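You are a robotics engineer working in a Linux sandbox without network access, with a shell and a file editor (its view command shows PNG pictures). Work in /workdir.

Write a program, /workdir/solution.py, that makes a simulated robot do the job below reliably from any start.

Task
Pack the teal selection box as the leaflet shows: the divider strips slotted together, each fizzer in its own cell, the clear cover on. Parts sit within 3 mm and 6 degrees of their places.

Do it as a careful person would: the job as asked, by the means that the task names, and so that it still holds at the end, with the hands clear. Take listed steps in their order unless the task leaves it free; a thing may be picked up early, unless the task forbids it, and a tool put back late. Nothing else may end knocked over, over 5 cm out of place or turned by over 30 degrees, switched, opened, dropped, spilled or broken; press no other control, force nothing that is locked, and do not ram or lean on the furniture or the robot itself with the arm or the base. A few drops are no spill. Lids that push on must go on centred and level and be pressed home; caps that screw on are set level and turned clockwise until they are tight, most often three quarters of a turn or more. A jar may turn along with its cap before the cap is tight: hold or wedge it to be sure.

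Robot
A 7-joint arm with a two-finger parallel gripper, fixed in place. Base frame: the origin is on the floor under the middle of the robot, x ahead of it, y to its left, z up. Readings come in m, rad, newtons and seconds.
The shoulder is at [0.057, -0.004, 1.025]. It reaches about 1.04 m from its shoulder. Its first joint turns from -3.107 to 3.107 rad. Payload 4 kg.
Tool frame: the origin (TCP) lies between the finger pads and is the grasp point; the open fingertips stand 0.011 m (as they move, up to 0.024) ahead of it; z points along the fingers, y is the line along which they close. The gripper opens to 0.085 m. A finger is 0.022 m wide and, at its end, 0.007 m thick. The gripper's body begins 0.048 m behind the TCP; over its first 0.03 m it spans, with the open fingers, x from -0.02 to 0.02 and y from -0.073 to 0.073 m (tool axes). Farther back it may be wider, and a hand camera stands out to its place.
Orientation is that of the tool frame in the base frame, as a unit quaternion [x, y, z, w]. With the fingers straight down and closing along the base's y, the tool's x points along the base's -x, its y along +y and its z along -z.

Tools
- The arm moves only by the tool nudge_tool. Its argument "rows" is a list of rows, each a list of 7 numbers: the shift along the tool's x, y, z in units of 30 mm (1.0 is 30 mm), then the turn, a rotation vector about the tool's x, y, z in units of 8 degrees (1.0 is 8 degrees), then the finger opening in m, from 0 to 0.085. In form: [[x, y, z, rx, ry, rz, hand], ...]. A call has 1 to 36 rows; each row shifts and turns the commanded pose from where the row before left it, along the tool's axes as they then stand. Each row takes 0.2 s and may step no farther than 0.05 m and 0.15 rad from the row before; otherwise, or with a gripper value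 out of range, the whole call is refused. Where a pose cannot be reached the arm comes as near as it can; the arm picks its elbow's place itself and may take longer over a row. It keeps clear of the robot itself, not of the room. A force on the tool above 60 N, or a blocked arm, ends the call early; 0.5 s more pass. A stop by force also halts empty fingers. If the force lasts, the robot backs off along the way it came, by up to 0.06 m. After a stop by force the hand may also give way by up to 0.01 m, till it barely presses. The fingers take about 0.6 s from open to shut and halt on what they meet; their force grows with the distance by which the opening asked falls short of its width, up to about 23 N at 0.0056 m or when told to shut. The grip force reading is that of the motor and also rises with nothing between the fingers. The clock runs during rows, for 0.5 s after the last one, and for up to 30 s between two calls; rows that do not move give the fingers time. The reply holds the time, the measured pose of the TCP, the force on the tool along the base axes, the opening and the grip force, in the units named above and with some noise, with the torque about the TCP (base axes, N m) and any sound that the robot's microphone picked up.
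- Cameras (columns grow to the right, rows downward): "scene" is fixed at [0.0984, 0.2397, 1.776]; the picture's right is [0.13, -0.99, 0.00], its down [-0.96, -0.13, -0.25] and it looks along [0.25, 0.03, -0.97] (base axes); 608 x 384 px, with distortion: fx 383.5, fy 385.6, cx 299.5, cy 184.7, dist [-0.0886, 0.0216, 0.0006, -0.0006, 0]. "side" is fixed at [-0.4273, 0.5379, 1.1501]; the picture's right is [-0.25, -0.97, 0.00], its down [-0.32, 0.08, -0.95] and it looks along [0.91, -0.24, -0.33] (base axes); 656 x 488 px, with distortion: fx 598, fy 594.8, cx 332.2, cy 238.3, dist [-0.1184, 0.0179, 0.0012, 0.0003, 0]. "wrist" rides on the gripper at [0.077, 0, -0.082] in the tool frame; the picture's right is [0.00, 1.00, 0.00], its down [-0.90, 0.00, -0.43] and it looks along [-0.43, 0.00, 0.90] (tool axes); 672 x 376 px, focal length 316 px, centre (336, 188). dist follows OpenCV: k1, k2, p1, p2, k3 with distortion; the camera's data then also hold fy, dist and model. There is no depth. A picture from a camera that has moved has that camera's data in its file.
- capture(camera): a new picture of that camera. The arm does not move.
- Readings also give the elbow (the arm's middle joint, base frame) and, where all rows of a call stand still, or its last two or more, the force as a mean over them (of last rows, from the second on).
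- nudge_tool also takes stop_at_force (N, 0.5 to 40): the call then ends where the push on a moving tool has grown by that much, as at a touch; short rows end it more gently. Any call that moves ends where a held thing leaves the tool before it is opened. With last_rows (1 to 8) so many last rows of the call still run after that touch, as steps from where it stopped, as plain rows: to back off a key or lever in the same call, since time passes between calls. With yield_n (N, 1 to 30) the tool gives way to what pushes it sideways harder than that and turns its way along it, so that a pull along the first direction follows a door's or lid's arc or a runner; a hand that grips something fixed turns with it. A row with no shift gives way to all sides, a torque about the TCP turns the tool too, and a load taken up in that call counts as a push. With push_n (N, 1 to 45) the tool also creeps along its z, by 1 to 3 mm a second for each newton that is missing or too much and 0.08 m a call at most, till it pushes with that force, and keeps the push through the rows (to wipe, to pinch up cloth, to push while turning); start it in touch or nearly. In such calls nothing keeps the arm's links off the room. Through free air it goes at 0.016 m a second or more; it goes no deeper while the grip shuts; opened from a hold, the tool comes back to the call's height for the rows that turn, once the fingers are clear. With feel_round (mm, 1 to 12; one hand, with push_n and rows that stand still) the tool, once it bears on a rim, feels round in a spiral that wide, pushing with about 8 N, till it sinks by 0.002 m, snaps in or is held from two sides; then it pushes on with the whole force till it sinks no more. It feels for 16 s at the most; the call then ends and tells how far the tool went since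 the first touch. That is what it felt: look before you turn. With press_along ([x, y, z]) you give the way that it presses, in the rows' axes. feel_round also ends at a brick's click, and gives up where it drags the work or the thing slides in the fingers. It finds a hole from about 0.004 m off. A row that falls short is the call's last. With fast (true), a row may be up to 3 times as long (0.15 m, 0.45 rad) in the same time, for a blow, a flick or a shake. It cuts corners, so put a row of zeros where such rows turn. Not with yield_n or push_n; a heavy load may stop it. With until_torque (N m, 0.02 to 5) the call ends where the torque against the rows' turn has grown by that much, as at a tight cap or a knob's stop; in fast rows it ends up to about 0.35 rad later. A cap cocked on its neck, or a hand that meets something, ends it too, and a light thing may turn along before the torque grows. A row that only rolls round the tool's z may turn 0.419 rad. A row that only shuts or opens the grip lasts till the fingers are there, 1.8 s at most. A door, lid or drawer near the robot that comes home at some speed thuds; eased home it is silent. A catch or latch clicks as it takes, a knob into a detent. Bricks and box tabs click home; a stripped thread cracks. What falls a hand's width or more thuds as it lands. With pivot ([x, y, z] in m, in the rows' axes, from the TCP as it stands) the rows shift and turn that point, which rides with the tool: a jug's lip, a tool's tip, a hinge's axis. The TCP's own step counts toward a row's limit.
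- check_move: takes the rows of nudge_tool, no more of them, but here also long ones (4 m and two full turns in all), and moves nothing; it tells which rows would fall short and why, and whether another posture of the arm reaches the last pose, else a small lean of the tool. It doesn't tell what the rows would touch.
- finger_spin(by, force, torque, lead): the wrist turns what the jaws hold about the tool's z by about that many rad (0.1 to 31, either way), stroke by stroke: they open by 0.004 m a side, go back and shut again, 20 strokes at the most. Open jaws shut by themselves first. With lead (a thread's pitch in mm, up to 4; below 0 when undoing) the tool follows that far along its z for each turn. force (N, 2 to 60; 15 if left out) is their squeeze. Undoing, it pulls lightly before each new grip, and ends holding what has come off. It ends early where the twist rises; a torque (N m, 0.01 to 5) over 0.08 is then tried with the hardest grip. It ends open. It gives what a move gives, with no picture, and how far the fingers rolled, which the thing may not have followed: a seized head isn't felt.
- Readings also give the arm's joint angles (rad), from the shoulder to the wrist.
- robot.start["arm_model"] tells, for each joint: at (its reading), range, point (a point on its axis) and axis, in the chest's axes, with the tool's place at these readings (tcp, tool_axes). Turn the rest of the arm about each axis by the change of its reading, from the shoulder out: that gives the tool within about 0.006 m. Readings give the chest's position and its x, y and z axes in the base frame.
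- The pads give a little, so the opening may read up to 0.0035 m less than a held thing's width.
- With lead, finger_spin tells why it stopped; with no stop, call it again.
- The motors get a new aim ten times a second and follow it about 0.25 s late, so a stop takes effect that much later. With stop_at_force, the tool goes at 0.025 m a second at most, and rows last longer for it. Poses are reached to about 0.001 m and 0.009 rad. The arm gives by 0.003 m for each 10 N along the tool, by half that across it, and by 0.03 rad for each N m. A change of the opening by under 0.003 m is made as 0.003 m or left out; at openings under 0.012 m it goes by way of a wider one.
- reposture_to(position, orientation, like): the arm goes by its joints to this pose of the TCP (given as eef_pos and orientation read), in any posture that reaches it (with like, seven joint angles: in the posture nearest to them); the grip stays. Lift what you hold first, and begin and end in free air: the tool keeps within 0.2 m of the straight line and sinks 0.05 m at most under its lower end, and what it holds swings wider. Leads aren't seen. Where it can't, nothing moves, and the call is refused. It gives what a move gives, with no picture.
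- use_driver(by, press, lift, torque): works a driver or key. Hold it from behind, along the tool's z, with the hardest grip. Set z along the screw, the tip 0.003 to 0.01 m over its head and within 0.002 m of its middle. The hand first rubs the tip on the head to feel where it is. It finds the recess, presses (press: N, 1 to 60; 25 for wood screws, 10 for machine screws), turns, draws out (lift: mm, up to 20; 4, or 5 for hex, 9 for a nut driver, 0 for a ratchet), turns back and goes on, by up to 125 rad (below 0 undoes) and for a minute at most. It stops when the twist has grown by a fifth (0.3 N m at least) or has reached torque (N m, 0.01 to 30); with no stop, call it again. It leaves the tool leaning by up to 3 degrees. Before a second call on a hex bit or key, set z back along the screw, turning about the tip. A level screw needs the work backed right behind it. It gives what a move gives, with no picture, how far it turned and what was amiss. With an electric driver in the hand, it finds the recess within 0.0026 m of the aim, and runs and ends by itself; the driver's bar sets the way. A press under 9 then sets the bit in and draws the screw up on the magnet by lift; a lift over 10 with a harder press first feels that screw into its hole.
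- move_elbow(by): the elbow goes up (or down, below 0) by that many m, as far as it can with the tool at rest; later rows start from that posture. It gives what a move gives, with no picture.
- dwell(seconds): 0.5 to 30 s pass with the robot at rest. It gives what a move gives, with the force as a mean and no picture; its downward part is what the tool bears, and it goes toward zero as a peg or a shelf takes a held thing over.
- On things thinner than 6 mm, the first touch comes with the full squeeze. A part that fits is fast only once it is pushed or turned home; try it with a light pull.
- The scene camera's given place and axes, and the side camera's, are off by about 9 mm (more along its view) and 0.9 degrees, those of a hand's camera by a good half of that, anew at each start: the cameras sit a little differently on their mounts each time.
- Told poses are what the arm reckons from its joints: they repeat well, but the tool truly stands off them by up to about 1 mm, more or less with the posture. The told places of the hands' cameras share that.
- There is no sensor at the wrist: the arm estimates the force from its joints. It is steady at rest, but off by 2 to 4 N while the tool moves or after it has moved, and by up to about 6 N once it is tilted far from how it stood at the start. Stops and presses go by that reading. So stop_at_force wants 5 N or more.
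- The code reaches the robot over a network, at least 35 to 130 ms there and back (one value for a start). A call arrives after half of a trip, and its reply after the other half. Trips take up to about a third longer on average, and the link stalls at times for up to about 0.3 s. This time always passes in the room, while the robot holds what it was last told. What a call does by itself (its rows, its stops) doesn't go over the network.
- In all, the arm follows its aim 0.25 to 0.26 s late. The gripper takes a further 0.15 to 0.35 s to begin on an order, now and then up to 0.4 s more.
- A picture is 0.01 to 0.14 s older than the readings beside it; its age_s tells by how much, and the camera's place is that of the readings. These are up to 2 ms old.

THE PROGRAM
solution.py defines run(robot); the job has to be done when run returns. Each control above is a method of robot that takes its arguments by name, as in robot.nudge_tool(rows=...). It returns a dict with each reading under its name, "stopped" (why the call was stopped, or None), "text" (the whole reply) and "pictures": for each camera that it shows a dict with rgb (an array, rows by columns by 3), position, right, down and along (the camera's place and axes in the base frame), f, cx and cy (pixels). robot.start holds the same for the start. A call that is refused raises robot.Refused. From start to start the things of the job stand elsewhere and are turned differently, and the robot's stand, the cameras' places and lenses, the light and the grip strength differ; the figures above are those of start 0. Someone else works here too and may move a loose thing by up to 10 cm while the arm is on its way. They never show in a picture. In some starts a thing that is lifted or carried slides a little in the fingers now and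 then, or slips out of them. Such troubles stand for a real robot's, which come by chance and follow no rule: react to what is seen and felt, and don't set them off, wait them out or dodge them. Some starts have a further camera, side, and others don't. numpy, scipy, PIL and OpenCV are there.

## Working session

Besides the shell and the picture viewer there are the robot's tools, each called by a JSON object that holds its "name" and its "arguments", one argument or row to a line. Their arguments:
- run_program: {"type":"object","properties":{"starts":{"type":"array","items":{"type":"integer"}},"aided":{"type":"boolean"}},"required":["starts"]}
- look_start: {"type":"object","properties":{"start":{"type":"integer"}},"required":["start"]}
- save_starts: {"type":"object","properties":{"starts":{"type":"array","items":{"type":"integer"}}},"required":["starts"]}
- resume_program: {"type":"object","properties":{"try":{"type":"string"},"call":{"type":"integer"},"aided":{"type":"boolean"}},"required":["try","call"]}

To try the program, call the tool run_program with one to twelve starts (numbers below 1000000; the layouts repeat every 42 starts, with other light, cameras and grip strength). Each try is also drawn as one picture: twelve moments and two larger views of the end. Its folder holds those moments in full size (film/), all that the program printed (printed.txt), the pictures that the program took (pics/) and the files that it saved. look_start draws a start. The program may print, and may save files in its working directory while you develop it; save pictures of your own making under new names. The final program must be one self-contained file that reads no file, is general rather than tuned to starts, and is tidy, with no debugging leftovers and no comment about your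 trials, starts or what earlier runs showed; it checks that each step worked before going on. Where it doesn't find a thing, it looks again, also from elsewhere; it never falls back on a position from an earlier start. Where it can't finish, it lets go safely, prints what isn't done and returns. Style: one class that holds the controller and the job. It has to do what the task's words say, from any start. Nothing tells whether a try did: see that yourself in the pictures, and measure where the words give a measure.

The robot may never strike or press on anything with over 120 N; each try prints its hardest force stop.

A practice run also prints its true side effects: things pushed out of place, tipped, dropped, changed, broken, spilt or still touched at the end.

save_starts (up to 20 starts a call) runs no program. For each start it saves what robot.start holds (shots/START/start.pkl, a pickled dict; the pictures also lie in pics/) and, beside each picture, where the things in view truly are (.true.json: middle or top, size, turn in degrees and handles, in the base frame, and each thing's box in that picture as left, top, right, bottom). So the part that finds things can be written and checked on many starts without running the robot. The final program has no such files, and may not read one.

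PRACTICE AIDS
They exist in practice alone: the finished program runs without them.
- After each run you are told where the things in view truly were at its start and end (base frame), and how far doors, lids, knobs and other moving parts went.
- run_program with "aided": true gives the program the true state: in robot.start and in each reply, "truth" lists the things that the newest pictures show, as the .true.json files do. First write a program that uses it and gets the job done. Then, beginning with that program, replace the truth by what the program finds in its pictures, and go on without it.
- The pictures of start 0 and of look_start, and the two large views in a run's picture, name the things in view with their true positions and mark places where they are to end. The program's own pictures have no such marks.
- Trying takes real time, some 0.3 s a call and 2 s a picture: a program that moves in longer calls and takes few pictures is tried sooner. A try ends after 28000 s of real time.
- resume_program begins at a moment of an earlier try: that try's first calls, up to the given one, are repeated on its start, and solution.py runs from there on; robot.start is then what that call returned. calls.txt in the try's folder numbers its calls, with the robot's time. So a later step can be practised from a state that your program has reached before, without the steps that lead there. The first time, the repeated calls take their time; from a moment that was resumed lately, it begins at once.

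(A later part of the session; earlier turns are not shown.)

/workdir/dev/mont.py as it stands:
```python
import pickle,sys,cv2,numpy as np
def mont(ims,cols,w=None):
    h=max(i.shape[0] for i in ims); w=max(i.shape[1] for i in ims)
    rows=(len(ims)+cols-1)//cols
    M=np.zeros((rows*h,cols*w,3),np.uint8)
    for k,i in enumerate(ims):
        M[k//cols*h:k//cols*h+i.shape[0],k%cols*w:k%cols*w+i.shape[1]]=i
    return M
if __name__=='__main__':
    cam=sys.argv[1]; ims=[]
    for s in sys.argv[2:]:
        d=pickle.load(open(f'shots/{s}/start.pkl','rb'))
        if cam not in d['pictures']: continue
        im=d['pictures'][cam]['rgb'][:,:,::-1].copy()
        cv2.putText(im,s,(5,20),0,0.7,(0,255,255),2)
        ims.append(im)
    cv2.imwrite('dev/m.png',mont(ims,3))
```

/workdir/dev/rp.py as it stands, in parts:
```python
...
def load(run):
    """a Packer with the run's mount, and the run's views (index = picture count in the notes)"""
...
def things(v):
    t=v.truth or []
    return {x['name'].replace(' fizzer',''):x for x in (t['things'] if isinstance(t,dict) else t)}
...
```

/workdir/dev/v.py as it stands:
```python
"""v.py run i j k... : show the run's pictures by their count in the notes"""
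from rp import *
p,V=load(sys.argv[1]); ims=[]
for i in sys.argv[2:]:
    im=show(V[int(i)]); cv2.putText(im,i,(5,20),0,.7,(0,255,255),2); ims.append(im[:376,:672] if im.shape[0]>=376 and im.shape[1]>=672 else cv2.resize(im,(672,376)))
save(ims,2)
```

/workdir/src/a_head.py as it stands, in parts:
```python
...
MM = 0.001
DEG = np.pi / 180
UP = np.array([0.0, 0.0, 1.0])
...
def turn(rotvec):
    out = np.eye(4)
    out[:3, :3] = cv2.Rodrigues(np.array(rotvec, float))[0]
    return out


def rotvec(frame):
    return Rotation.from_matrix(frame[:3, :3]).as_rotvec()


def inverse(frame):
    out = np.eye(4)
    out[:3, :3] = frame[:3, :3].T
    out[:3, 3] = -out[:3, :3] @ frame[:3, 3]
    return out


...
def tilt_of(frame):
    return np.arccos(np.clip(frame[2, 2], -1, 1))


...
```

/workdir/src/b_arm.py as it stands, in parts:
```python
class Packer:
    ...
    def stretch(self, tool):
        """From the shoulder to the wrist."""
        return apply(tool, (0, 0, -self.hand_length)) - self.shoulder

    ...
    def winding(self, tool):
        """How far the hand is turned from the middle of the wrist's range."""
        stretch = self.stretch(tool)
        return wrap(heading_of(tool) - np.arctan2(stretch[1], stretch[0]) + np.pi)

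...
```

```bash
cd /workdir/dev; cat > t7.py <<'E'
from rp import *
L=pickle.load(open('../runs/%s/log.pkl'%sys.argv[1],'rb')); p=Packer(NS(start=L['start']))
print(np.array(L['start']['arm_model']['range']).T if 'range' in L['start']['arm_model'] else L['start']['arm_model'].keys())
last=None
for i,(n,kw,o) in enumerate(L['log']):
    if 'eef_pos' not in o: continue
    p.reading=o; t=p.tool; s=p.stretch(t); u=s/np.linalg.norm(s); e=np.array(o['elbow'])-p.shoulder; e-=u*(e@u); up=UP-u*u[2]; up/=np.linalg.norm(up)
    sw=np.arctan2(np.cross(up,e)@u,up@e)/DEG
    if last is None or abs(sw-last)>int(sys.argv[2]):
        print(i+1,'swivel %.0f'%sw,'|s| %.2f'%np.linalg.norm(s),'wind %.0f'%(p.winding(t)/DEG),'lean %.0f'%(180-tilt_of(t)/DEG),np.round(np.array(o['joint angles'])/DEG).astype(int)); last=sw
E
python3 t7.py 012_start25 9; python3 t7.py 012_start0 12
```

```text
[[-3.054 -2.199 -3.054  0.035 -3.054 -2.042 -3.054]
 [ 3.054  2.199  3.054  2.531  3.054  2.042  3.054]]
2 swivel -11 |s| 0.71 wind -4 lean 14 [ 48  38  18  34 -12  95   1]
10 swivel -27 |s| 0.56 wind -90 lean 12 [ 76  37  45  83 -15  67 -73]
14 swivel 10 |s| 0.68 wind 100 lean 20 [ 28  59  -9  46 -12  78 101]
20 swivel -10 |s| 0.65 wind 33 lean 17 [ 20  42  17  57 -23  69  42]
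22 swivel -30 |s| 0.69 wind -61 lean 0 [ 26  63  36  43 -32  81 -48]
30 swivel 0 |s| 0.67 wind 86 lean 0 [47 58  3 49 -3 74 88]
42 swivel -12 |s| 0.71 wind 2 lean 14 [ 49  38  19  34 -14  95   7]
44 swivel 9 |s| 0.72 wind 98 lean 14 [ 34  69  -4  22 -11  89  98]
46 swivel -11 |s| 0.70 wind 2 lean 15 [ 49  37  18  35 -13  93   7]
48 swivel -26 |s| 0.62 wind -69 lean 0 [ 39  53  34  66 -29  69 -51]
56 swivel -9 |s| 0.65 wind -1 lean 0 [ 49  55  14  56 -12  70   6]
70 swivel -35 |s| 0.68 wind -58 lean 0 [ 28  62  42  48 -37  80 -42]
78 swivel -19 |s| 0.65 wind -6 lean 0 [ 58  56  25  56 -22  71   6]
92 swivel -42 |s| 0.63 wind -62 lean 0 [ 40  58  52  66 -43  75 -36]
100 swivel -28 |s| 0.65 wind 4 lean 0 [ 53  57  36  58 -31  73  20]
114 swivel -37 |s| 0.63 wind -26 lean 17 [ 95  46  52  65 -34  67  -4]
116 swivel -26 |s| 0.43 wind -26 lean 20 [103  37  47 112 -43  28  14]
118 swivel -43 |s| 0.57 wind -78 lean 9 [ 82  54  57  82 -53  76 -42]
120 swivel -23 |s| 0.58 wind 53 lean 9 [ 79  48  33  78 -19  64  69]
122 swivel -35 |s| 0.53 wind -53 lean 16 [ 73  50  49  91 -57  68 -13]
128 swivel -53 |s| 0.70 wind -97 lean 0 [ 65  69  59  38 -53  89 -80]
136 swivel -62 |s| 0.71 wind -110 lean 20 [ 74  77  67  29 -43  90 -96]
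138 swivel -24 |s| 0.55 wind -6 lean 20 [ 70  47  34  85 -39  38  23]
140 swivel -37 |s| 0.72 wind -72 lean 9 [ 55  70  42  28 -47  92 -61]
158 swivel -21 |s| 0.69 wind 95 lean 20 [ 45  66  26  42 -44  82 108]
160 swivel -44 |s| 0.52 wind -20 lean 20 [ 99  52  60  93 -58  46  25]
162 swivel -56 |s| 0.67 wind -80 lean 9 [ 75  67  63  51 -63  90 -56]
164 swivel -47 |s| 0.68 wind 53 lean 9 [ 77  67  53  45 -39  87  71]
208 swivel -56 |s| 0.72 wind 45 lean 8 [ 80  74  61  25 -51  89  57]
246 swivel -43 |s| 0.53 wind 45 lean 20 [ 72  55  56  91 -73  62  94]
248 swivel -52 |s| 0.50 wind -8 lean 20 [ 91  56  69  97 -72  54  46]
250 swivel -62 |s| 0.66 wind -72 lean 8 [ 70  69  70  55 -67  93 -45]
262 swivel -52 |s| 0.62 wind 36 lean 4 [ 75  64  62  66 -57  76  67]
268 swivel -38 |s| 0.52 wind 42 lean 20 [ 71  53  52  92 -70  58  91]
270 swivel -48 |s| 0.50 wind -8 lean 20 [ 89  53  65  97 -68  51  45]
272 swivel -61 |s| 0.66 wind -72 lean 9 [ 70  68  69  55 -66  92 -44]
274 swivel -51 |s| 0.67 wind 61 lean 9 [ 73  66  59  52 -43  84  83]
291 swivel -34 |s| 0.52 wind 43 lean 20 [ 68  51  47  91 -67  55  91]
293 swivel -51 |s| 0.46 wind -20 lean 20 [106  53  71 105 -68  49  37]
295 swivel -62 |s| 0.61 wind -81 lean 9 [ 85  66  72  69 -67  89 -45]
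297 swivel -49 |s| 0.63 wind 52 lean 8 [ 86  62  58  63 -41  80  78]
299 swivel -58 |s| 0.61 wind -23 lean 2 [ 89  64  68  69 -56  81  11]
315 swivel -28 |s| 0.42 wind -25 lean 20 [103  37  50 113 -48  28  20]
317 swivel -41 |s| 0.63 wind -26 lean 17 [ 96  47  56  65 -37  68  -1]
319 swivel -27 |s| 0.42 wind -22 lean 20 [100  36  48 114 -48  28  24]
321 swivel -45 |s| 0.53 wind -79 lean 8 [ 86  52  61  90 -54  73 -38]
323 swivel -24 |s| 0.55 wind 54 lean 9 [ 82  46  36  85 -19  61  72]
325 swivel -45 |s| 0.68 wind -35 lean 20 [ 95  67  52  45 -40  64 -19]
333 swivel -20 |s| 0.70 wind 63 lean 30 [ 69  70  24  37 -54  69  81]
339 swivel 1 |s| 0.38 wind -69 lean 55 [ 69  53   0 119 -74 -53  10]
343 swivel -13 |s| 0.41 wind 5 lean 20 [ 59  31  27 115 -45  23  47]
345 swivel -38 |s| 0.58 wind -62 lean 9 [ 62  53  50  78 -46  75 -32]
347 swivel -17 |s| 0.57 wind 70 lean 9 [ 58  47  25  79 -11  60  80]
351 swivel -33 |s| 0.66 wind -32 lean 20 [ 48  63  39  55 -41  91 -13]
357 swivel 59 |s| 0.38 wind 61 lean 55 [ -9  76 -59 118 -13 -12  95]
362 swivel 27 |s| 0.43 wind -11 lean 20 [  28   39  -43  109 -117  -34  114]
366 swivel 103 |s| 0.61 wind 37 lean 8 [  30   87 -106   67  -88 -115  175]
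368 swivel 87 |s| 0.63 wind -26 lean 17 [ 44  68 -96  62 -91 -98 119]
374 swivel 103 |s| 0.61 wind 37 lean 8 [  30   87 -106   68  -87 -115  175]
376 swivel 88 |s| 0.42 wind -22 lean 20 [ 23  77 -98 111 -85 -93  91]
380 swivel 105 |s| 0.55 wind 47 lean 8 [  30   89 -109   83  -90 -117  175]
382 swivel 86 |s| 0.54 wind -8 lean 17 [  16   66 -102   85  -98  -94  122]
388 swivel 106 |s| 0.57 wind 44 lean 9 [  22   89 -109   78  -88 -118  175]
390 swivel 97 |s| 0.53 wind 36 lean 1 [  15   84 -102   87  -95 -102  163]
406 swivel 86 |s| 0.28 wind -13 lean 20 [   8   72 -102  136  -92  -89   79]
414 swivel 75 |s| 0.52 wind -35 lean 20 [ 43  71 -84  90 -89 -84  92]
418 swivel 99 |s| 0.69 wind 20 lean 9 [  57   84 -101   40  -87 -111  175]
447 swivel 90 |s| 0.70 wind -73 lean 15 [ 15  84 -90  35 -78 -96  87]
450 swivel 104 |s| 0.65 wind 31 lean 15 [   9   76 -111   56  -89 -100  175]
[[-3.054 -2.199 -3.054  0.035 -3.054 -2.042 -3.054]
 [ 3.054  2.199  3.054  2.531  3.054  2.042  3.054]]
2 swivel 15 |s| 0.61 wind -5 lean 14 [ 21  20 -29  67  13  82 -13]
10 swivel 2 |s| 0.46 wind -90 lean 11 [ 48  18  -2 105  14  58 -98]
14 swivel 49 |s| 0.57 wind 104 lean 20 [ -2  58 -59  77  29  67  77]
18 swivel 32 |s| 0.45 wind 92 lean 0 [  2  31 -61 105  30  63  61]
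22 swivel 9 |s| 0.63 wind -51 lean 0 [  1  52  -8  62   7  67 -55]
78 swivel 24 |s| 0.54 wind -1 lean 0 [ 28  44 -33  87  27  57 -22]
92 swivel 10 |s| 0.57 wind -52 lean 0 [ -1  44 -12  80  10  57 -60]
100 swivel 27 |s| 0.54 wind 11 lean 1 [ 16  46 -35  85  29  58 -12]
120 swivel 44 |s| 0.56 wind 43 lean 8 [ 44  56 -54  80  48  76  10]
136 swivel 65 |s| 0.59 wind 104 lean 20 [  6  71 -71  73  46  70  70]
138 swivel 18 |s| 0.43 wind -6 lean 20 [ 31  35 -29 109  47  26 -48]
142 swivel 40 |s| 0.60 wind 62 lean 8 [ 31  57 -47  70  46  76  34]
152 swivel 18 |s| 0.45 wind -7 lean 20 [ 28  29 -33 104  35  35 -37]
156 swivel 39 |s| 0.60 wind 61 lean 9 [ 32  56 -46  71  45  76  34]
158 swivel 15 |s| 0.44 wind -8 lean 17 [ 17  17 -45 108  23  45 -28]
160 swivel 32 |s| 0.64 wind 5 lean 10 [ 36  59 -35  58  30  81 -11]
167 swivel 15 |s| 0.43 wind -7 lean 20 [ 34  34 -25 109  43  24 -45]
171 swivel 37 |s| 0.60 wind 62 lean 8 [ 32  56 -44  71  44  74  35]
173 swivel 14 |s| 0.43 wind -8 lean 17 [ 19  16 -42 108  21  45 -27]
175 swivel 32 |s| 0.64 wind 6 lean 10 [ 37  59 -35  58  29  81 -11]
182 swivel 14 |s| 0.43 wind -7 lean 21 [ 36  34 -23 109  41  23 -44]
186 swivel 36 |s| 0.60 wind 61 lean 9 [ 33  55 -43  71  43  74  35]
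188 swivel 13 |s| 0.43 wind -8 lean 17 [ 20  16 -40 108  20  44 -26]
190 swivel 29 |s| 0.64 wind 4 lean 10 [ 37  59 -32  57  27  81 -11]
197 swivel 14 |s| 0.43 wind -7 lean 20 [ 36  34 -22 109  40  23 -42]
201 swivel 36 |s| 0.60 wind 62 lean 9 [ 33  55 -42  71  42  74  36]
203 swivel 12 |s| 0.43 wind -9 lean 17 [ 22  15 -38 108  19  44 -26]
205 swivel 29 |s| 0.64 wind 4 lean 10 [ 37  59 -32  57  26  81 -11]
212 swivel 13 |s| 0.43 wind -7 lean 20 [ 37  34 -20 109  37  23 -40]
216 swivel 33 |s| 0.60 wind 62 lean 8 [ 34  55 -39  70  40  73  38]
218 swivel 11 |s| 0.43 wind -8 lean 18 [ 23  15 -36 109  18  43 -24]
220 swivel 30 |s| 0.65 wind 17 lean 10 [ 38  59 -32  57  29  81   1]
227 swivel 12 |s| 0.44 wind -6 lean 20 [ 37  34 -19 108  35  23 -37]
231 swivel 32 |s| 0.60 wind 62 lean 9 [ 35  54 -37  70  39  73  39]
233 swivel 11 |s| 0.43 wind -8 lean 17 [ 25  14 -34 109  17  43 -23]
235 swivel 27 |s| 0.64 wind 18 lean 10 [ 39  58 -30  58  27  80   4]
```

```bash
cd /workdir/dev; cat > t8.py <<'E'
from rp import *
L=pickle.load(open('../runs/%s/log.pkl'%sys.argv[1],'rb')); p=Packer(NS(start=L['start']))
cmd=p.tool; E=[]
for i,(n,kw,o) in enumerate(L['log'][:int(sys.argv[2])]):
    if n!='nudge_tool': continue
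    for r in kw['rows']:
        d=turn(np.array(r[3:6])*8*DEG); d[:3,3]=np.array(r[:3])*.03; cmd=cmd@d
    p.reading=o; t=p.tool
    print(i+1,len(kw['rows']),'meas-cmd',(t[:3,3]-cmd[:3,3])/MM,rotvec(t@inverse(cmd))/DEG,'last row %.1f'%(np.linalg.norm(r[:3])*30),o['stopped'] or '')
E
python3 t8.py 012_start0 66
```

```text
2 21 meas-cmd [ 0.324 -0.174 -0.252] [ 0.013 -0.161  0.033] last row 0.0 
4 8 meas-cmd [ 0.444 -0.267  0.216] [ 0.198  0.101 -0.346] last row 0.0 
6 9 meas-cmd [-0.138  0.723  0.653] [ 0.312 -0.184 -0.254] last row 0.0 
8 7 meas-cmd [ 0.419  0.526 -0.216] [ 0.013 -0.058  0.099] last row 0.0 
10 14 meas-cmd [-0.168  0.498  0.512] [ 0.018  0.014 -0.384] last row 0.0 
12 9 meas-cmd [ 1.02  -0.019  0.156] [ 0.079  0.078 -0.282] last row 0.0 
14 24 meas-cmd [-0.22   0.657 -0.098] [ 0.363  0.128 -0.249] last row 0.0 
16 4 meas-cmd [0.18  0.757 0.17 ] [ 0.217 -0.182  0.022] last row 0.0 
18 6 meas-cmd [ 0.203  0.609 -0.238] [ 0.004 -0.097 -0.2  ] last row 0.0 
20 15 meas-cmd [ 0.066  0.653 -1.247] [ 0.121 -0.032 -0.134] last row 0.0 
22 15 meas-cmd [-0.274  0.844 -1.049] [ 0.121 -0.032 -0.234] last row 0.0 
24 3 meas-cmd [-0.315  1.551 -1.044] [ 0.076 -0.138 -0.14 ] last row 16.1 
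26 1 meas-cmd [-0.711  1.476 -1.016] [ 0.077 -0.137 -0.011] last row 6.1 
27 7 meas-cmd [-0.073  1.518 -0.688] [ 0.077 -0.137  0.119] last row 0.0 
28 2 meas-cmd [-0.173  1.418 -0.588] [ 0.077 -0.137 -0.032] last row 0.0 
29 4 meas-cmd [-0.409  1.798 -0.087] [ 0.077 -0.137  0.119] last row 3.8 
30 14 meas-cmd [ 0.345  1.973 -0.134] [0.269 0.032 0.083] last row 0.0 
32 2 meas-cmd [0.422 1.741 0.272] [ 0.461  0.201 -0.257] last row 20.0 
34 1 meas-cmd [0.221 1.552 0.194] [ 0.227 -0.076 -0.087] last row 4.4 
35 30 meas-cmd [0.545 1.997 0.542] [ 0.143 -0.289 -0.024] last row 0.8 
36 30 meas-cmd [0.73  0.588 0.792] [ 0.356  0.243 -0.006] last row 0.8 
37 15 meas-cmd [-0.386  2.604  2.113] [ 0.058 -0.502  0.058] last row 0.0 
38 2 meas-cmd [-0.086  1.704 -0.087] [-0.027 -0.098  0.057] last row 0.0 
39 4 meas-cmd [0.262 1.787 0.314] [-0.027 -0.098  0.057] last row 8.7 
40 6 meas-cmd [0.028 1.102 0.287] [ 0.056  0.188 -0.296] last row 0.0 
42 13 meas-cmd [0.082 0.793 0.43 ] [ 0.392 -0.291  0.229] last row 0.0 
44 13 meas-cmd [ 0.237  0.861 -0.225] [ 0.166 -0.127 -0.035] last row 0.0 
46 13 meas-cmd [-0.295  0.302 -0.105] [ 0.055 -0.007  0.05 ] last row 0.0 
48 15 meas-cmd [ 1.061  1.188 -0.968] [ 0.101  0.098 -0.05 ] last row 0.0 
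50 3 meas-cmd [-0.063  1.366 -0.797] [ 0.222 -0.202 -0.008] last row 15.9 
52 1 meas-cmd [-0.234  1.869 -1.317] [ 0.312  0.009 -0.028] last row 6.1 
53 6 meas-cmd [ 0.37   1.655 -1.142] [ 0.402  0.219 -0.049] last row 0.0 
54 2 meas-cmd [ 0.27   1.755 -1.042] [-0.11   0.189 -0.049] last row 0.0 
55 4 meas-cmd [ 0.719  2.183 -0.642] [-0.11   0.189 -0.049] last row 3.8 
56 16 meas-cmd [ 0.309  1.846 -0.18 ] [ 0.171  0.046 -0.093] last row 0.0 
58 3 meas-cmd [ 0.772  2.006 -0.488] [ 0.392 -0.247 -0.16 ] last row 13.5 
60 1 meas-cmd [ 1.089  2.007 -0.609] [-0.019  0.062 -0.185] last row 3.6 
61 30 meas-cmd [ 0.676  1.514 -0.657] [ 0.202 -0.231 -0.312] last row 0.8 
62 30 meas-cmd [ 0.745  1.316 -0.501] [0.196 0.004 0.176] last row 0.8 
63 15 meas-cmd [0.847 2.217 0.678] [ 0.221 -0.124  0.049] last row 0.0 
64 2 meas-cmd [ 0.647  2.517 -0.422] [ 0.221 -0.124  0.049] last row 0.0 
65 4 meas-cmd [ 0.511  2.099 -0.32 ] [ 0.266 -0.229  0.049] last row 8.7 
66 8 meas-cmd [ 0.036  1.582 -0.31 ] [-0.125 -0.183  0.018] last row 0.0 
```

```bash
cd /workdir/dev; python3 v.py 012_25 115 116 117 118 120 128 && python3 - <<'E'
from rp import *
p,V=load('012_25')
for i in (111,112,114,116,117,118,119,120,121,124,127,128,130):
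    t=things(V[i]).get('square'); print(i,t and (t['centre'],t['yaw'],t['tilt']))
E
```

```text
111 ([0.276, 0.772, 0.755], 35.0, 90)
112 ([0.474, 0.354, 0.755], -89.0, 90)
114 ([0.474, 0.354, 0.755], -89.0, 90)
116 ([0.474, 0.354, 0.755], -89.0, 90)
117 ([0.395, 0.448, 0.756], -4.0, 0)
118 ([0.395, 0.448, 0.756], -4.0, 0)
119 ([0.395, 0.448, 0.756], -4.0, 0)
120 ([0.395, 0.448, 0.756], -4.0, 0)
121 ([0.395, 0.448, 0.756], -4.0, 0)
124 ([0.403, 0.391, 0.756], -4.0, 0)
127 ([0.403, 0.391, 0.756], -4.0, 0)
128 ([0.403, 0.391, 0.756], -4.0, 0)
130 ([0.403, 0.391, 0.756], -4.0, 0)
```

View /workdir/dev/m.png

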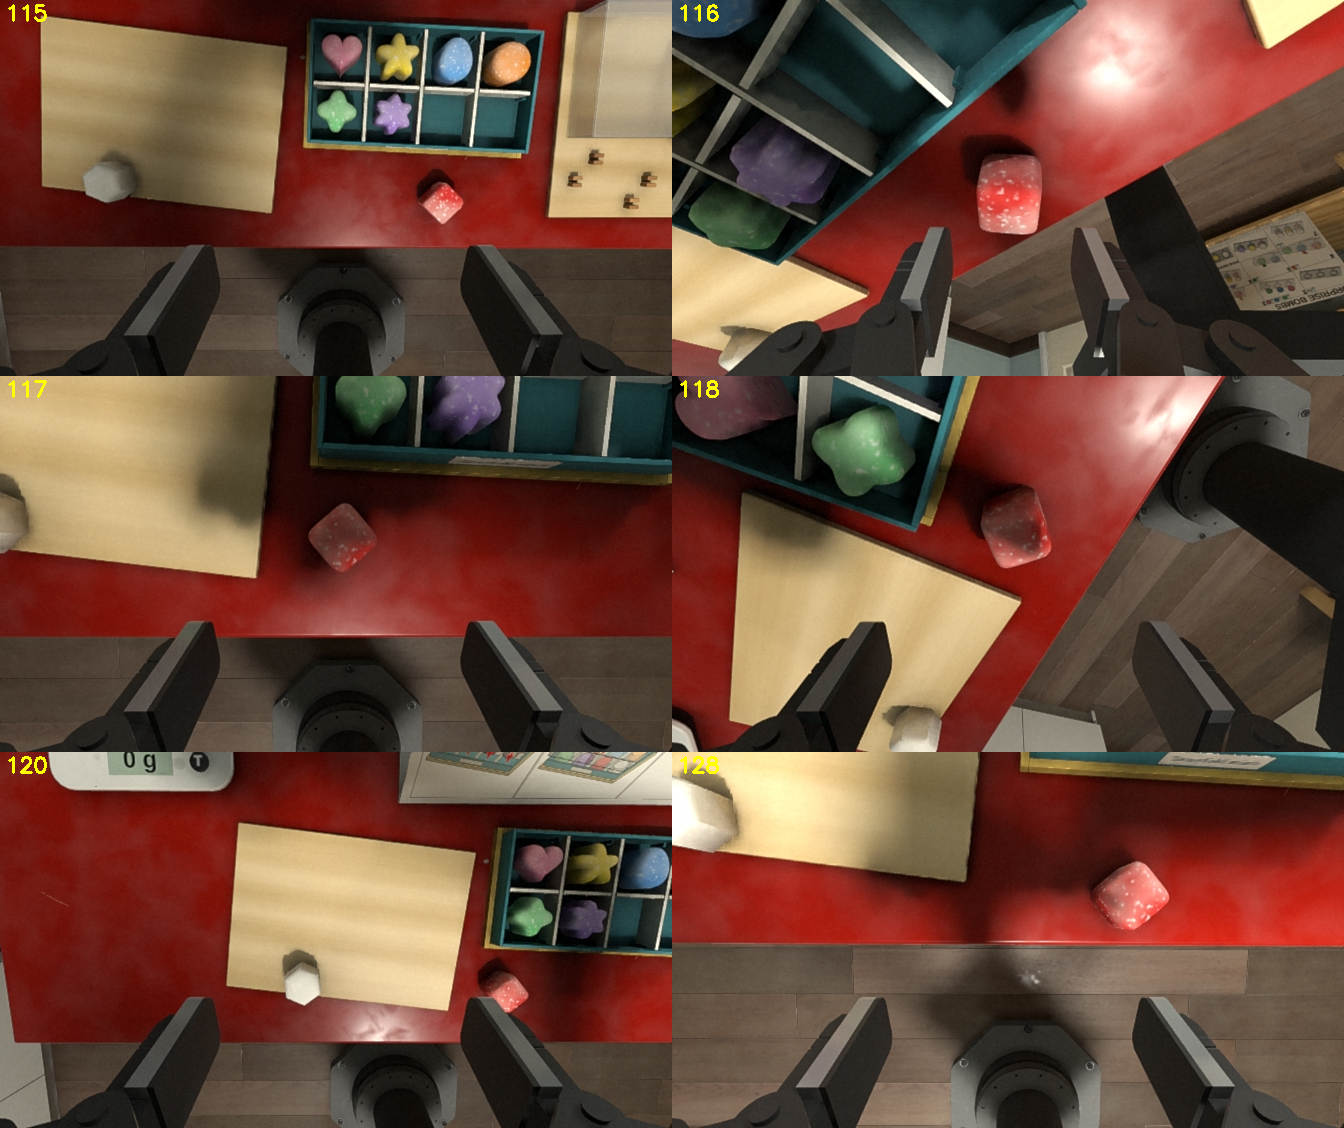

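```bash
cd /workdir && wc -l src/*.py && cat src/a_head.py src/b_arm.py
```

```text
  229 src/a_head.py
  144 src/b_arm.py
  148 src/c_cam.py
  131 src/d_box.py
  109 src/e_hold.py
   95 src/f_strip.py
  251 src/g_fizz.py
   92 src/h_cover.py
   25 src/z_run.py
 1224 total
"""Pack the selection box: slot the dividers in, fill the cells, put the cover on.

Everything is found with the hand camera, whose mount is first calibrated on the box.
Poses are 4x4 matrices in the base frame, lengths are in metres.
"""
from functools import partial
from types import SimpleNamespace

import cv2
import numpy as np
from scipy.optimize import least_squares
from scipy.spatial.transform import Rotation

MM = 0.001
DEG = np.pi / 180
UP = np.array([0.0, 0.0, 1.0])

# The work place. Heights are above the table top.
TABLE = 0.74
BOARD = 0.0075
CLEAR = 0.068
SURVEY = 0.42
WIDE = 0.085

# The hand camera's nominal place and axes (right, down, along) in the tool frame.
CAMERA = np.array([[0, -0.90283, -0.43, 0.077],
                   [1, 0, 0, 0],
                   [0, -0.43, 0.90283, -0.0817],
                   [0, 0, 0, 1]])

# The box: origin on the table under its middle, label on the -y wall.
TRAY = np.array([0.107, 0.056])
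RIM, PLINTH, FLOOR = 0.028, 0.008, 0.004
PITCH = np.array([0.052, 0.053])

# The strips in the leaflet's order: origin in the middle of the top edge.
# Their length, where they stand in the rack, and their place in the box (x, turn in degrees).
LONG, SHORT, STRIP_HEIGHT, STRIP_THICK = 0.206, 0.104, 0.022, 0.003
STRIPS = {"long strip": (LONG, (0, 0), (0, 0)),
          "middle strip": (SHORT, (-0.061, -0.023), (0, 90)),
          "left strip": (SHORT, (0.061, -0.023), (-PITCH[0], 90)),
          "right strip": (SHORT, (0, -0.046), (PITCH[0], 90))}

# The fizzers in the leaflet's order: origin in the middle, axes as the box's once packed.
# Their cell, colour (as chroma), symmetry and the ways to close the fingers on them, in degrees.
FIZZERS = {"heart": ((-1.5, 0.5), (0.35, 0.15), 1, 90),
           "star": ((-0.5, 0.5), (0.06, -0.54), 5, 90),
           "egg": ((0.5, 0.5), (-0.27, 0.27), 1, 0),
           "round": ((1.5, 0.5), (0.3, -0.31), 12, 0),
           "clover": ((-1.5, -0.5), (-0.34, -0.235), 4, 45),
           "flower": ((-0.5, -0.5), (0.105, 0.36), 6, 0),
           "square": ((0.5, -0.5), (0.55, 0.02), 4, 0),
           "hexagon": ((1.5, -0.5), (-0.02, 0.01), 6, 0)}
TALL = 0.032
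SET_DOWN_LEANS = np.array([-20, 10, 55]) * DEG

# The cover: origin in the middle of its lower edge, with a ribbon across and a bow on top.
COVER = np.array([0.11, 0.059])
COVER_HEIGHT, RIBBON, BOW = 0.0352, 0.005, 0.018

# The leaflet: origin in the middle of its lower edge, leaning back along +y.
LEAFLET_WIDTH, LEAFLET_SLOPE = 0.42, 54 * DEG


def pose(x=0.0, y=0.0, z=0.0, yaw=0.0):
    c, s = np.cos(yaw), np.sin(yaw)
    return np.array([[c, -s, 0, x], [s, c, 0, y], [0, 0, 1, z], [0, 0, 0, 1]], float)


def turn(rotvec):
    out = np.eye(4)
    out[:3, :3] = cv2.Rodrigues(np.array(rotvec, float))[0]
    return out


def rotvec(frame):
    return Rotation.from_matrix(frame[:3, :3]).as_rotvec()


def inverse(frame):
    out = np.eye(4)
    out[:3, :3] = frame[:3, :3].T
    out[:3, 3] = -out[:3, :3] @ frame[:3, 3]
    return out


def apply(frame, points):
    return np.asarray(points, float) @ frame[:3, :3].T + frame[:3, 3]


def shifted(frame, by):
    out = frame.copy()
    out[:3, 3] += by
    return out


def nudged(frame, step):
    """The frame shifted by step[:3] and turned about its origin by step[3:], in base axes."""
    out = turn(step[3:]) @ frame
    out[:3, 3] = frame[:3, 3] + step[:3]
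    return out


def wrap(angle, period=2 * np.pi):
    return (angle + period / 2) % period - period / 2


def yaw_of(frame):
    return np.arctan2(frame[1, 0], frame[0, 0])


def tilt_of(frame):
    return np.arccos(np.clip(frame[2, 2], -1, 1))


def hand_pose(point, heading, lean=0.0):
    """Fingers down at a point, the camera looking along the heading."""
    return pose(*point, heading) @ np.diag([-1.0, 1, -1, 1]) @ turn([0, lean, 0])


def heading_of(tool):
    ahead = np.cross(tool[:3, 1], UP) - tool[:3, 0]
    return np.arctan2(ahead[1], ahead[0])


def finger_reach(opening):
    """How far the fingertips stand ahead of the TCP."""
    return np.sqrt(0.057 ** 2 - (opening / 2 - 0.005) ** 2) - 0.0325


def hand_blocks(opening):
    """The hand as blocks in the tool frame, each by two opposite corners."""
    tip, half = finger_reach(opening), opening / 2
    side = np.array([[(-0.011, half, tip - 0.036), (0.011, half + 0.007, tip)],
                     [(-0.013, 0, -0.048), (0.013, half + 0.022, tip - 0.04)],
                     [(-0.02, 0, -0.078), (0.02, 0.06 + 0.3 * half, -0.048)],
                     [(-0.058, 0, -0.11), (0.1, 0.02, -0.075)],
                     [(0.04, 0, -0.15), (0.09, 0.045, -0.13)],
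                     [(-0.04, 0, -0.2), (0.04, 0.04, -0.09)],
                     [(-0.04, 0, -0.32), (0.04, 0.04, -0.26)]])
    return np.sort(np.vstack([side, side * [1, -1, 1]]), axis=1)


def corners(blocks):
    return np.asarray(blocks)[..., grid(*[(0, 1)] * 3), (0, 1, 2)].reshape(-1, 3)


def gap(points, frame, blocks):
    """The least distance from points to blocks that are given in a frame; below zero inside."""
    local, blocks = apply(inverse(frame), points)[:, None], np.reshape(blocks, (-1, 2, 3))
    beyond = np.maximum(blocks[:, 0] - local, local - blocks[:, 1])
    return (np.linalg.norm(np.maximum(beyond, 0), axis=2) + np.minimum(beyond.max(2), 0)).min()


def grid(*axes):
    return np.stack(np.meshgrid(*axes, indexing="ij"), -1).reshape(-1, len(axes))


def ramp(value, low, high):
    return np.clip((value - low) / (high - low), 0, 1)


def sample(image, pixels):
    pixels = pixels.astype(np.float32)
    return cv2.remap(image, pixels[..., 0], pixels[..., 1], cv2.INTER_LINEAR)


def segments(lines):
    """Points, tangents and outward directions along (start, end, outward, count) lines."""
    parts = [(np.linspace(a, b, n), np.tile(np.subtract(b, a), (n, 1)), np.tile(out, (n, 1)))
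             for a, b, out, n in lines]
    return [np.vstack(column).astype(float) for column in zip(*parts)]


def box_sides(half, low, high, eye, axes=(0, 1)):
    """The lines that bound a block as seen from a point: the foot of near sides, the top of far ones."""
    lines = []
    for axis, side in grid(axes, (1, -1)):
        out, span = np.eye(3)[axis] * side, np.eye(3)[1 - axis] * max(half[1 - axis] - 0.004, 0.0007)
        middle = out * half[axis] + UP * (low if eye @ out > half[axis] else high)
        lines.append((middle - span, middle + span, out, 6 + int(half[1 - axis] / 0.0026)))
    return segments(lines)


# Each cue gives, for colours, a signal that falls across the thing's outline, and how much
# a colour looks like the thing.
def teal_cue(rgb):
    r, g, b = np.moveaxis(rgb, -1, 0)
    return (g + b) / 2 - r, ramp((np.minimum(g, b) - r) / (r + g + b + 12), 0.02, 0.09)


def white_cue(rgb):
    low, high = rgb.min(-1), rgb.max(-1)
    return low, ramp((high - low) / (high + 8), 0.32, 0.18) * ramp(low, 35, 60)


def haze_cue(rgb):
    return rgb[..., 2], np.ones(rgb.shape[:-1])


def contrast(rgb):
    """Colours along a line, with shading played down."""
    grey = rgb.mean(-1, keepdims=True)
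    return (rgb - 0.67 * grey) * 110 / (grey.mean(-2, keepdims=True) + 30)


def chroma(rgb):
    logs = np.log(np.maximum(rgb, 0) + 10)
    return logs[..., ::2] - logs[..., 1:2]


def fizzer_outline(name):
    t = np.arange(60) * 6 * DEG
    sin, cos = np.sin(t), np.cos(t)
    if name == "heart":
        return np.c_[18.3 * sin ** 3, 2.9 + 1.145 * np.cos(np.outer(t, (1, 2, 3, 4))) @ (13, -5, -2, -1)] * MM
    if name == "egg":
        return np.c_[15 * sin * (1 - 0.16 * cos), 18.9 * cos] * MM
    radius = {"star": 15.7 + 4.25 * np.cos(5 * t), "round": 17.4, "clover": 15.8 + 3 * np.cos(4 * t),
              "flower": 15.75 + 2.7 * np.cos(6 * t), "square": 15.45 / (sin ** 6 + cos ** 6) ** (1 / 6),
              "hexagon": 16.9 / np.cos(t % (60 * DEG) - 30 * DEG)}[name]
    return np.c_[radius * sin, radius * cos] * MM


def fizzer_rings(name):
    """The outline at the flat foot, and at three heights of the rounded top."""
    outline = fizzer_outline(name)
    return np.array([np.c_[outline * scale, np.full(len(outline), TALL / 2 - depth)]
                     for depth, scale in ((TALL, 1), (0.0055, 1), (0.0018, 0.93), (0, 0.79))])


class Packer:
    def __init__(self, robot):
        self.robot = robot
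        self.reading = robot.start
        self.opening = WIDE
        model = robot.start["arm_model"]
        joints = np.array(model["point"])
        self.shoulder = np.r_[joints[0, :2], joints[1, 2]] + robot.start["chest position"]
        self.arm_length = np.linalg.norm(joints[[3, 5]] - joints[[1, 3]], axis=1).sum()
        self.hand_length = np.linalg.norm(joints[5] - model["tcp"])

        self.mount, self.bias, self.white = np.zeros(6), np.zeros(3), np.zeros(2)
        self.box = self.leaflet = None
        self.part = self.held = None
        self.strips = [self.new_part(name, corners([(-length / 2, -STRIP_THICK / 2, -STRIP_HEIGHT), (length / 2, STRIP_THICK / 2, 0)]),
                                     pose(x, 0, FLOOR + STRIP_HEIGHT, yaw * DEG), 2, self.seek_strip,
                                     (0.003, 0.001, 0, 0, 0, 0.01), length=length, rack=rack)
                       for name, (length, rack, (x, yaw)) in STRIPS.items()]
        self.fizzers = [self.new_part(name + " fizzer", fizzer_rings(name).reshape(-1, 3),
                                      pose(*PITCH * cell, FLOOR + TALL / 2), symmetry, self.seek_fizzer,
                                      (0.002, 0.0003, 0.002, 0.005, 0.05, 0.02),
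                                      shape=name, colour=np.array(colour), closing=closing * DEG, spot=None)
                        for name, (cell, colour, symmetry, closing) in FIZZERS.items()]
        self.cover = self.new_part("cover", corners([(*-COVER, 0), (*COVER, COVER_HEIGHT)]), pose(z=PLINTH), 2,
                                   self.seek_cover, (0.002, 0.001, 0.002, 0.01, 0.03, 0.02))

    @staticmethod
    def new_part(name, points, place, symmetry, seek, play, **more):
        """A part: its hull, its place in the box, how its outline is sought, and its play in the fingers."""
        turns = [pose(yaw=2 * np.pi * k / symmetry) for k in range(symmetry)]
        return SimpleNamespace(name=name, points=points, place=place, turns=turns, seek=seek, play=play,
                               frame=None, packed=False, **more)

    # ------------------------------------------------------------------ the arm

    @property
    def tool(self):
        out = np.eye(4)
        out[:3, :3] = Rotation.from_quat(self.reading["orientation"]).as_matrix()
        out[:3, 3] = self.reading["eef_pos"] + self.bias
        return out

    def stretch(self, tool):
        """From the shoulder to the wrist."""
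        return apply(tool, (0, 0, -self.hand_length)) - self.shoulder

    def spare_reach(self, tool):
        return self.arm_length - np.linalg.norm(self.stretch(tool))

    def winding(self, tool):
        """How far the hand is turned from the middle of the wrist's range."""
        stretch = self.stretch(tool)
        return wrap(heading_of(tool) - np.arctan2(stretch[1], stretch[0]) + np.pi)

    def strain(self, tool):
        """A cost that grows as a pose nears the ends of the arm's reach or of the wrist's range."""
        spare, winding = min(self.spare_reach(tool), self.spare_reach(shifted(tool, UP * 0.04))), abs(self.winding(tool))
        return (0.3 * winding + 3 * ramp(winding, 140 * DEG, np.pi) + 2 * ramp(spare, 0.02, 0.008)
                + 1000 * max(0.008 - spare, 0) + 50 * max(spare - 0.36, 0))

    def back_gap(self, points):
        """How far points are from the leaflet and from the things that stand beside it."""
        if self.leaflet is None:
            return np.inf
        half = LEAFLET_WIDTH / 2
        return min(gap(points, self.leaflet @ turn([LEAFLET_SLOPE, 0, 0]), [(-half, 0, -0.04), (half, 0.33, 0)]),
                   gap(points, self.leaflet, [(0.33, 0.01, -0.1), (0.8, 0.4, 0.15), (-0.8, 0.01, -0.1), (-0.33, 0.4, 0.02)]))

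    def crowding(self, tool, opening, part):
        """A cost that grows as the hand comes near anything but this part."""
        blocks = hand_blocks(opening)
        hand = apply(tool, corners(blocks))
        below = min(hand[:, 2].min() - TABLE - BOARD, gap(hand, self.box, [(*-TRAY, 0), (*TRAY, RIM)]))
        beside = min([self.back_gap(hand)] + [gap([other.spot], tool, blocks) - 0.021 for other in self.fizzers
                                              if other is not part and other.spot is not None])
        return 3000 * max(0.0008 - below, 0) + 2000 * max(0.001 - beside, 0) + 2 * ramp(beside, 0.008, 0.001)

    def turn_to(self, goal):
        """The turn about the vertical that takes the hand to a pose within the wrist's range."""
        tool, roll = self.tool, self.reading["joint angles"][6]
        short = wrap(heading_of(goal) - heading_of(tool))
        end = roll + wrap(self.winding(tool) - roll) + short
        end += wrap(self.winding(goal) - end)
        return short - 2 * np.pi * np.sign(end) if abs(end) > 200 * DEG and abs(short) > 30 * DEG else short

    def line(self, start, goal, step, spin=None):
        """Poses along a straight line, drawn in where the arm would be stretched out."""
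        spin = wrap(heading_of(goal) - heading_of(start)) if spin is None else spin
        rest = rotvec(inverse(pose(yaw=spin) @ start) @ goal)
        shift = goal[:3, 3] - start[:3, 3]
        count = int(max(np.linalg.norm(shift) / step, (abs(spin) + np.linalg.norm(rest)) / 0.14)) + 1
        way = []
        for share in np.arange(1, count + 1) / count:
            now = pose(yaw=spin * share) @ start @ turn(rest * share)
            now[:3, 3] = start[:3, 3] + shift * share
            way.append(shifted(now, self.stretch(now) * (1.5, 1.5, 0) * min(self.spare_reach(now) - 0.005, 0)))
        return way

    def follow(self, way, **options):
        """Takes the tool through these poses; false if it was stopped or fell short."""
        for first in range(0, len(way), 30):
            rows, last = [], self.tool
            for now in way[first:first + 30]:
                delta = inverse(last) @ now
                count = int(max(np.linalg.norm(delta[:3, 3]) / 0.049, np.linalg.norm(rotvec(delta)) / 0.149)) + 1
                rows += [[*(delta[:3, 3] / 0.03 / count), *(rotvec(delta) / (8 * DEG) / count), self.opening]] * count
                last = now
            self.reading = self.robot.nudge_tool(rows=np.array(rows[:36], float).tolist(), **options)
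            error = inverse(last) @ self.tool
            if self.reading["stopped"] or np.linalg.norm(error[:3, 3]) > 0.006 or np.linalg.norm(rotvec(error)) > 0.05:
                self.note("short", error, self.reading["joint angles"])
                return False
        return True

    def move(self, *goals, step=0.02, **options):
        way = [self.tool]
        for goal in goals:
            way += self.line(way[-1], goal, step)
        return self.follow(way[1:], **options)

    def travel(self, goal, step=0.035):
        """Up until the hand and its load pass over everything, across with the turn that the wrist allows, and down."""
        start, spin = self.tool, self.turn_to(goal)
        points = corners(hand_blocks(self.opening))
        if self.part is not None:
            points = np.vstack([points, apply(self.held, self.part.points)])
        for top in min(start[2, 3], goal[2, 3]) + np.arange(35) * 0.01:
            high, over = (shifted(end, UP * max(top - end[2, 3], 0)) for end in (start, goal))
            way = self.line(high, over, step, spin)
            swept = np.vstack([apply(tool, points) for tool in [high] + way])
            if swept[:, 2].min() > TABLE + CLEAR and self.back_gap(swept) > 0.006:
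                break
        if top > start[2, 3] + MM:
            way = self.line(start, high, step / 2) + way
        if top > goal[2, 3] + MM:
            way += way[-1:] + self.line(over, goal, step / 2)
        return self.follow(way + way[-1:])

    def grip(self, opening):
        self.opening = float(np.clip(opening, 0, WIDE))
        self.reading = self.robot.nudge_tool(rows=[[0] * 6 + [self.opening]] * 2)
        return self.reading["grip_width"]
```

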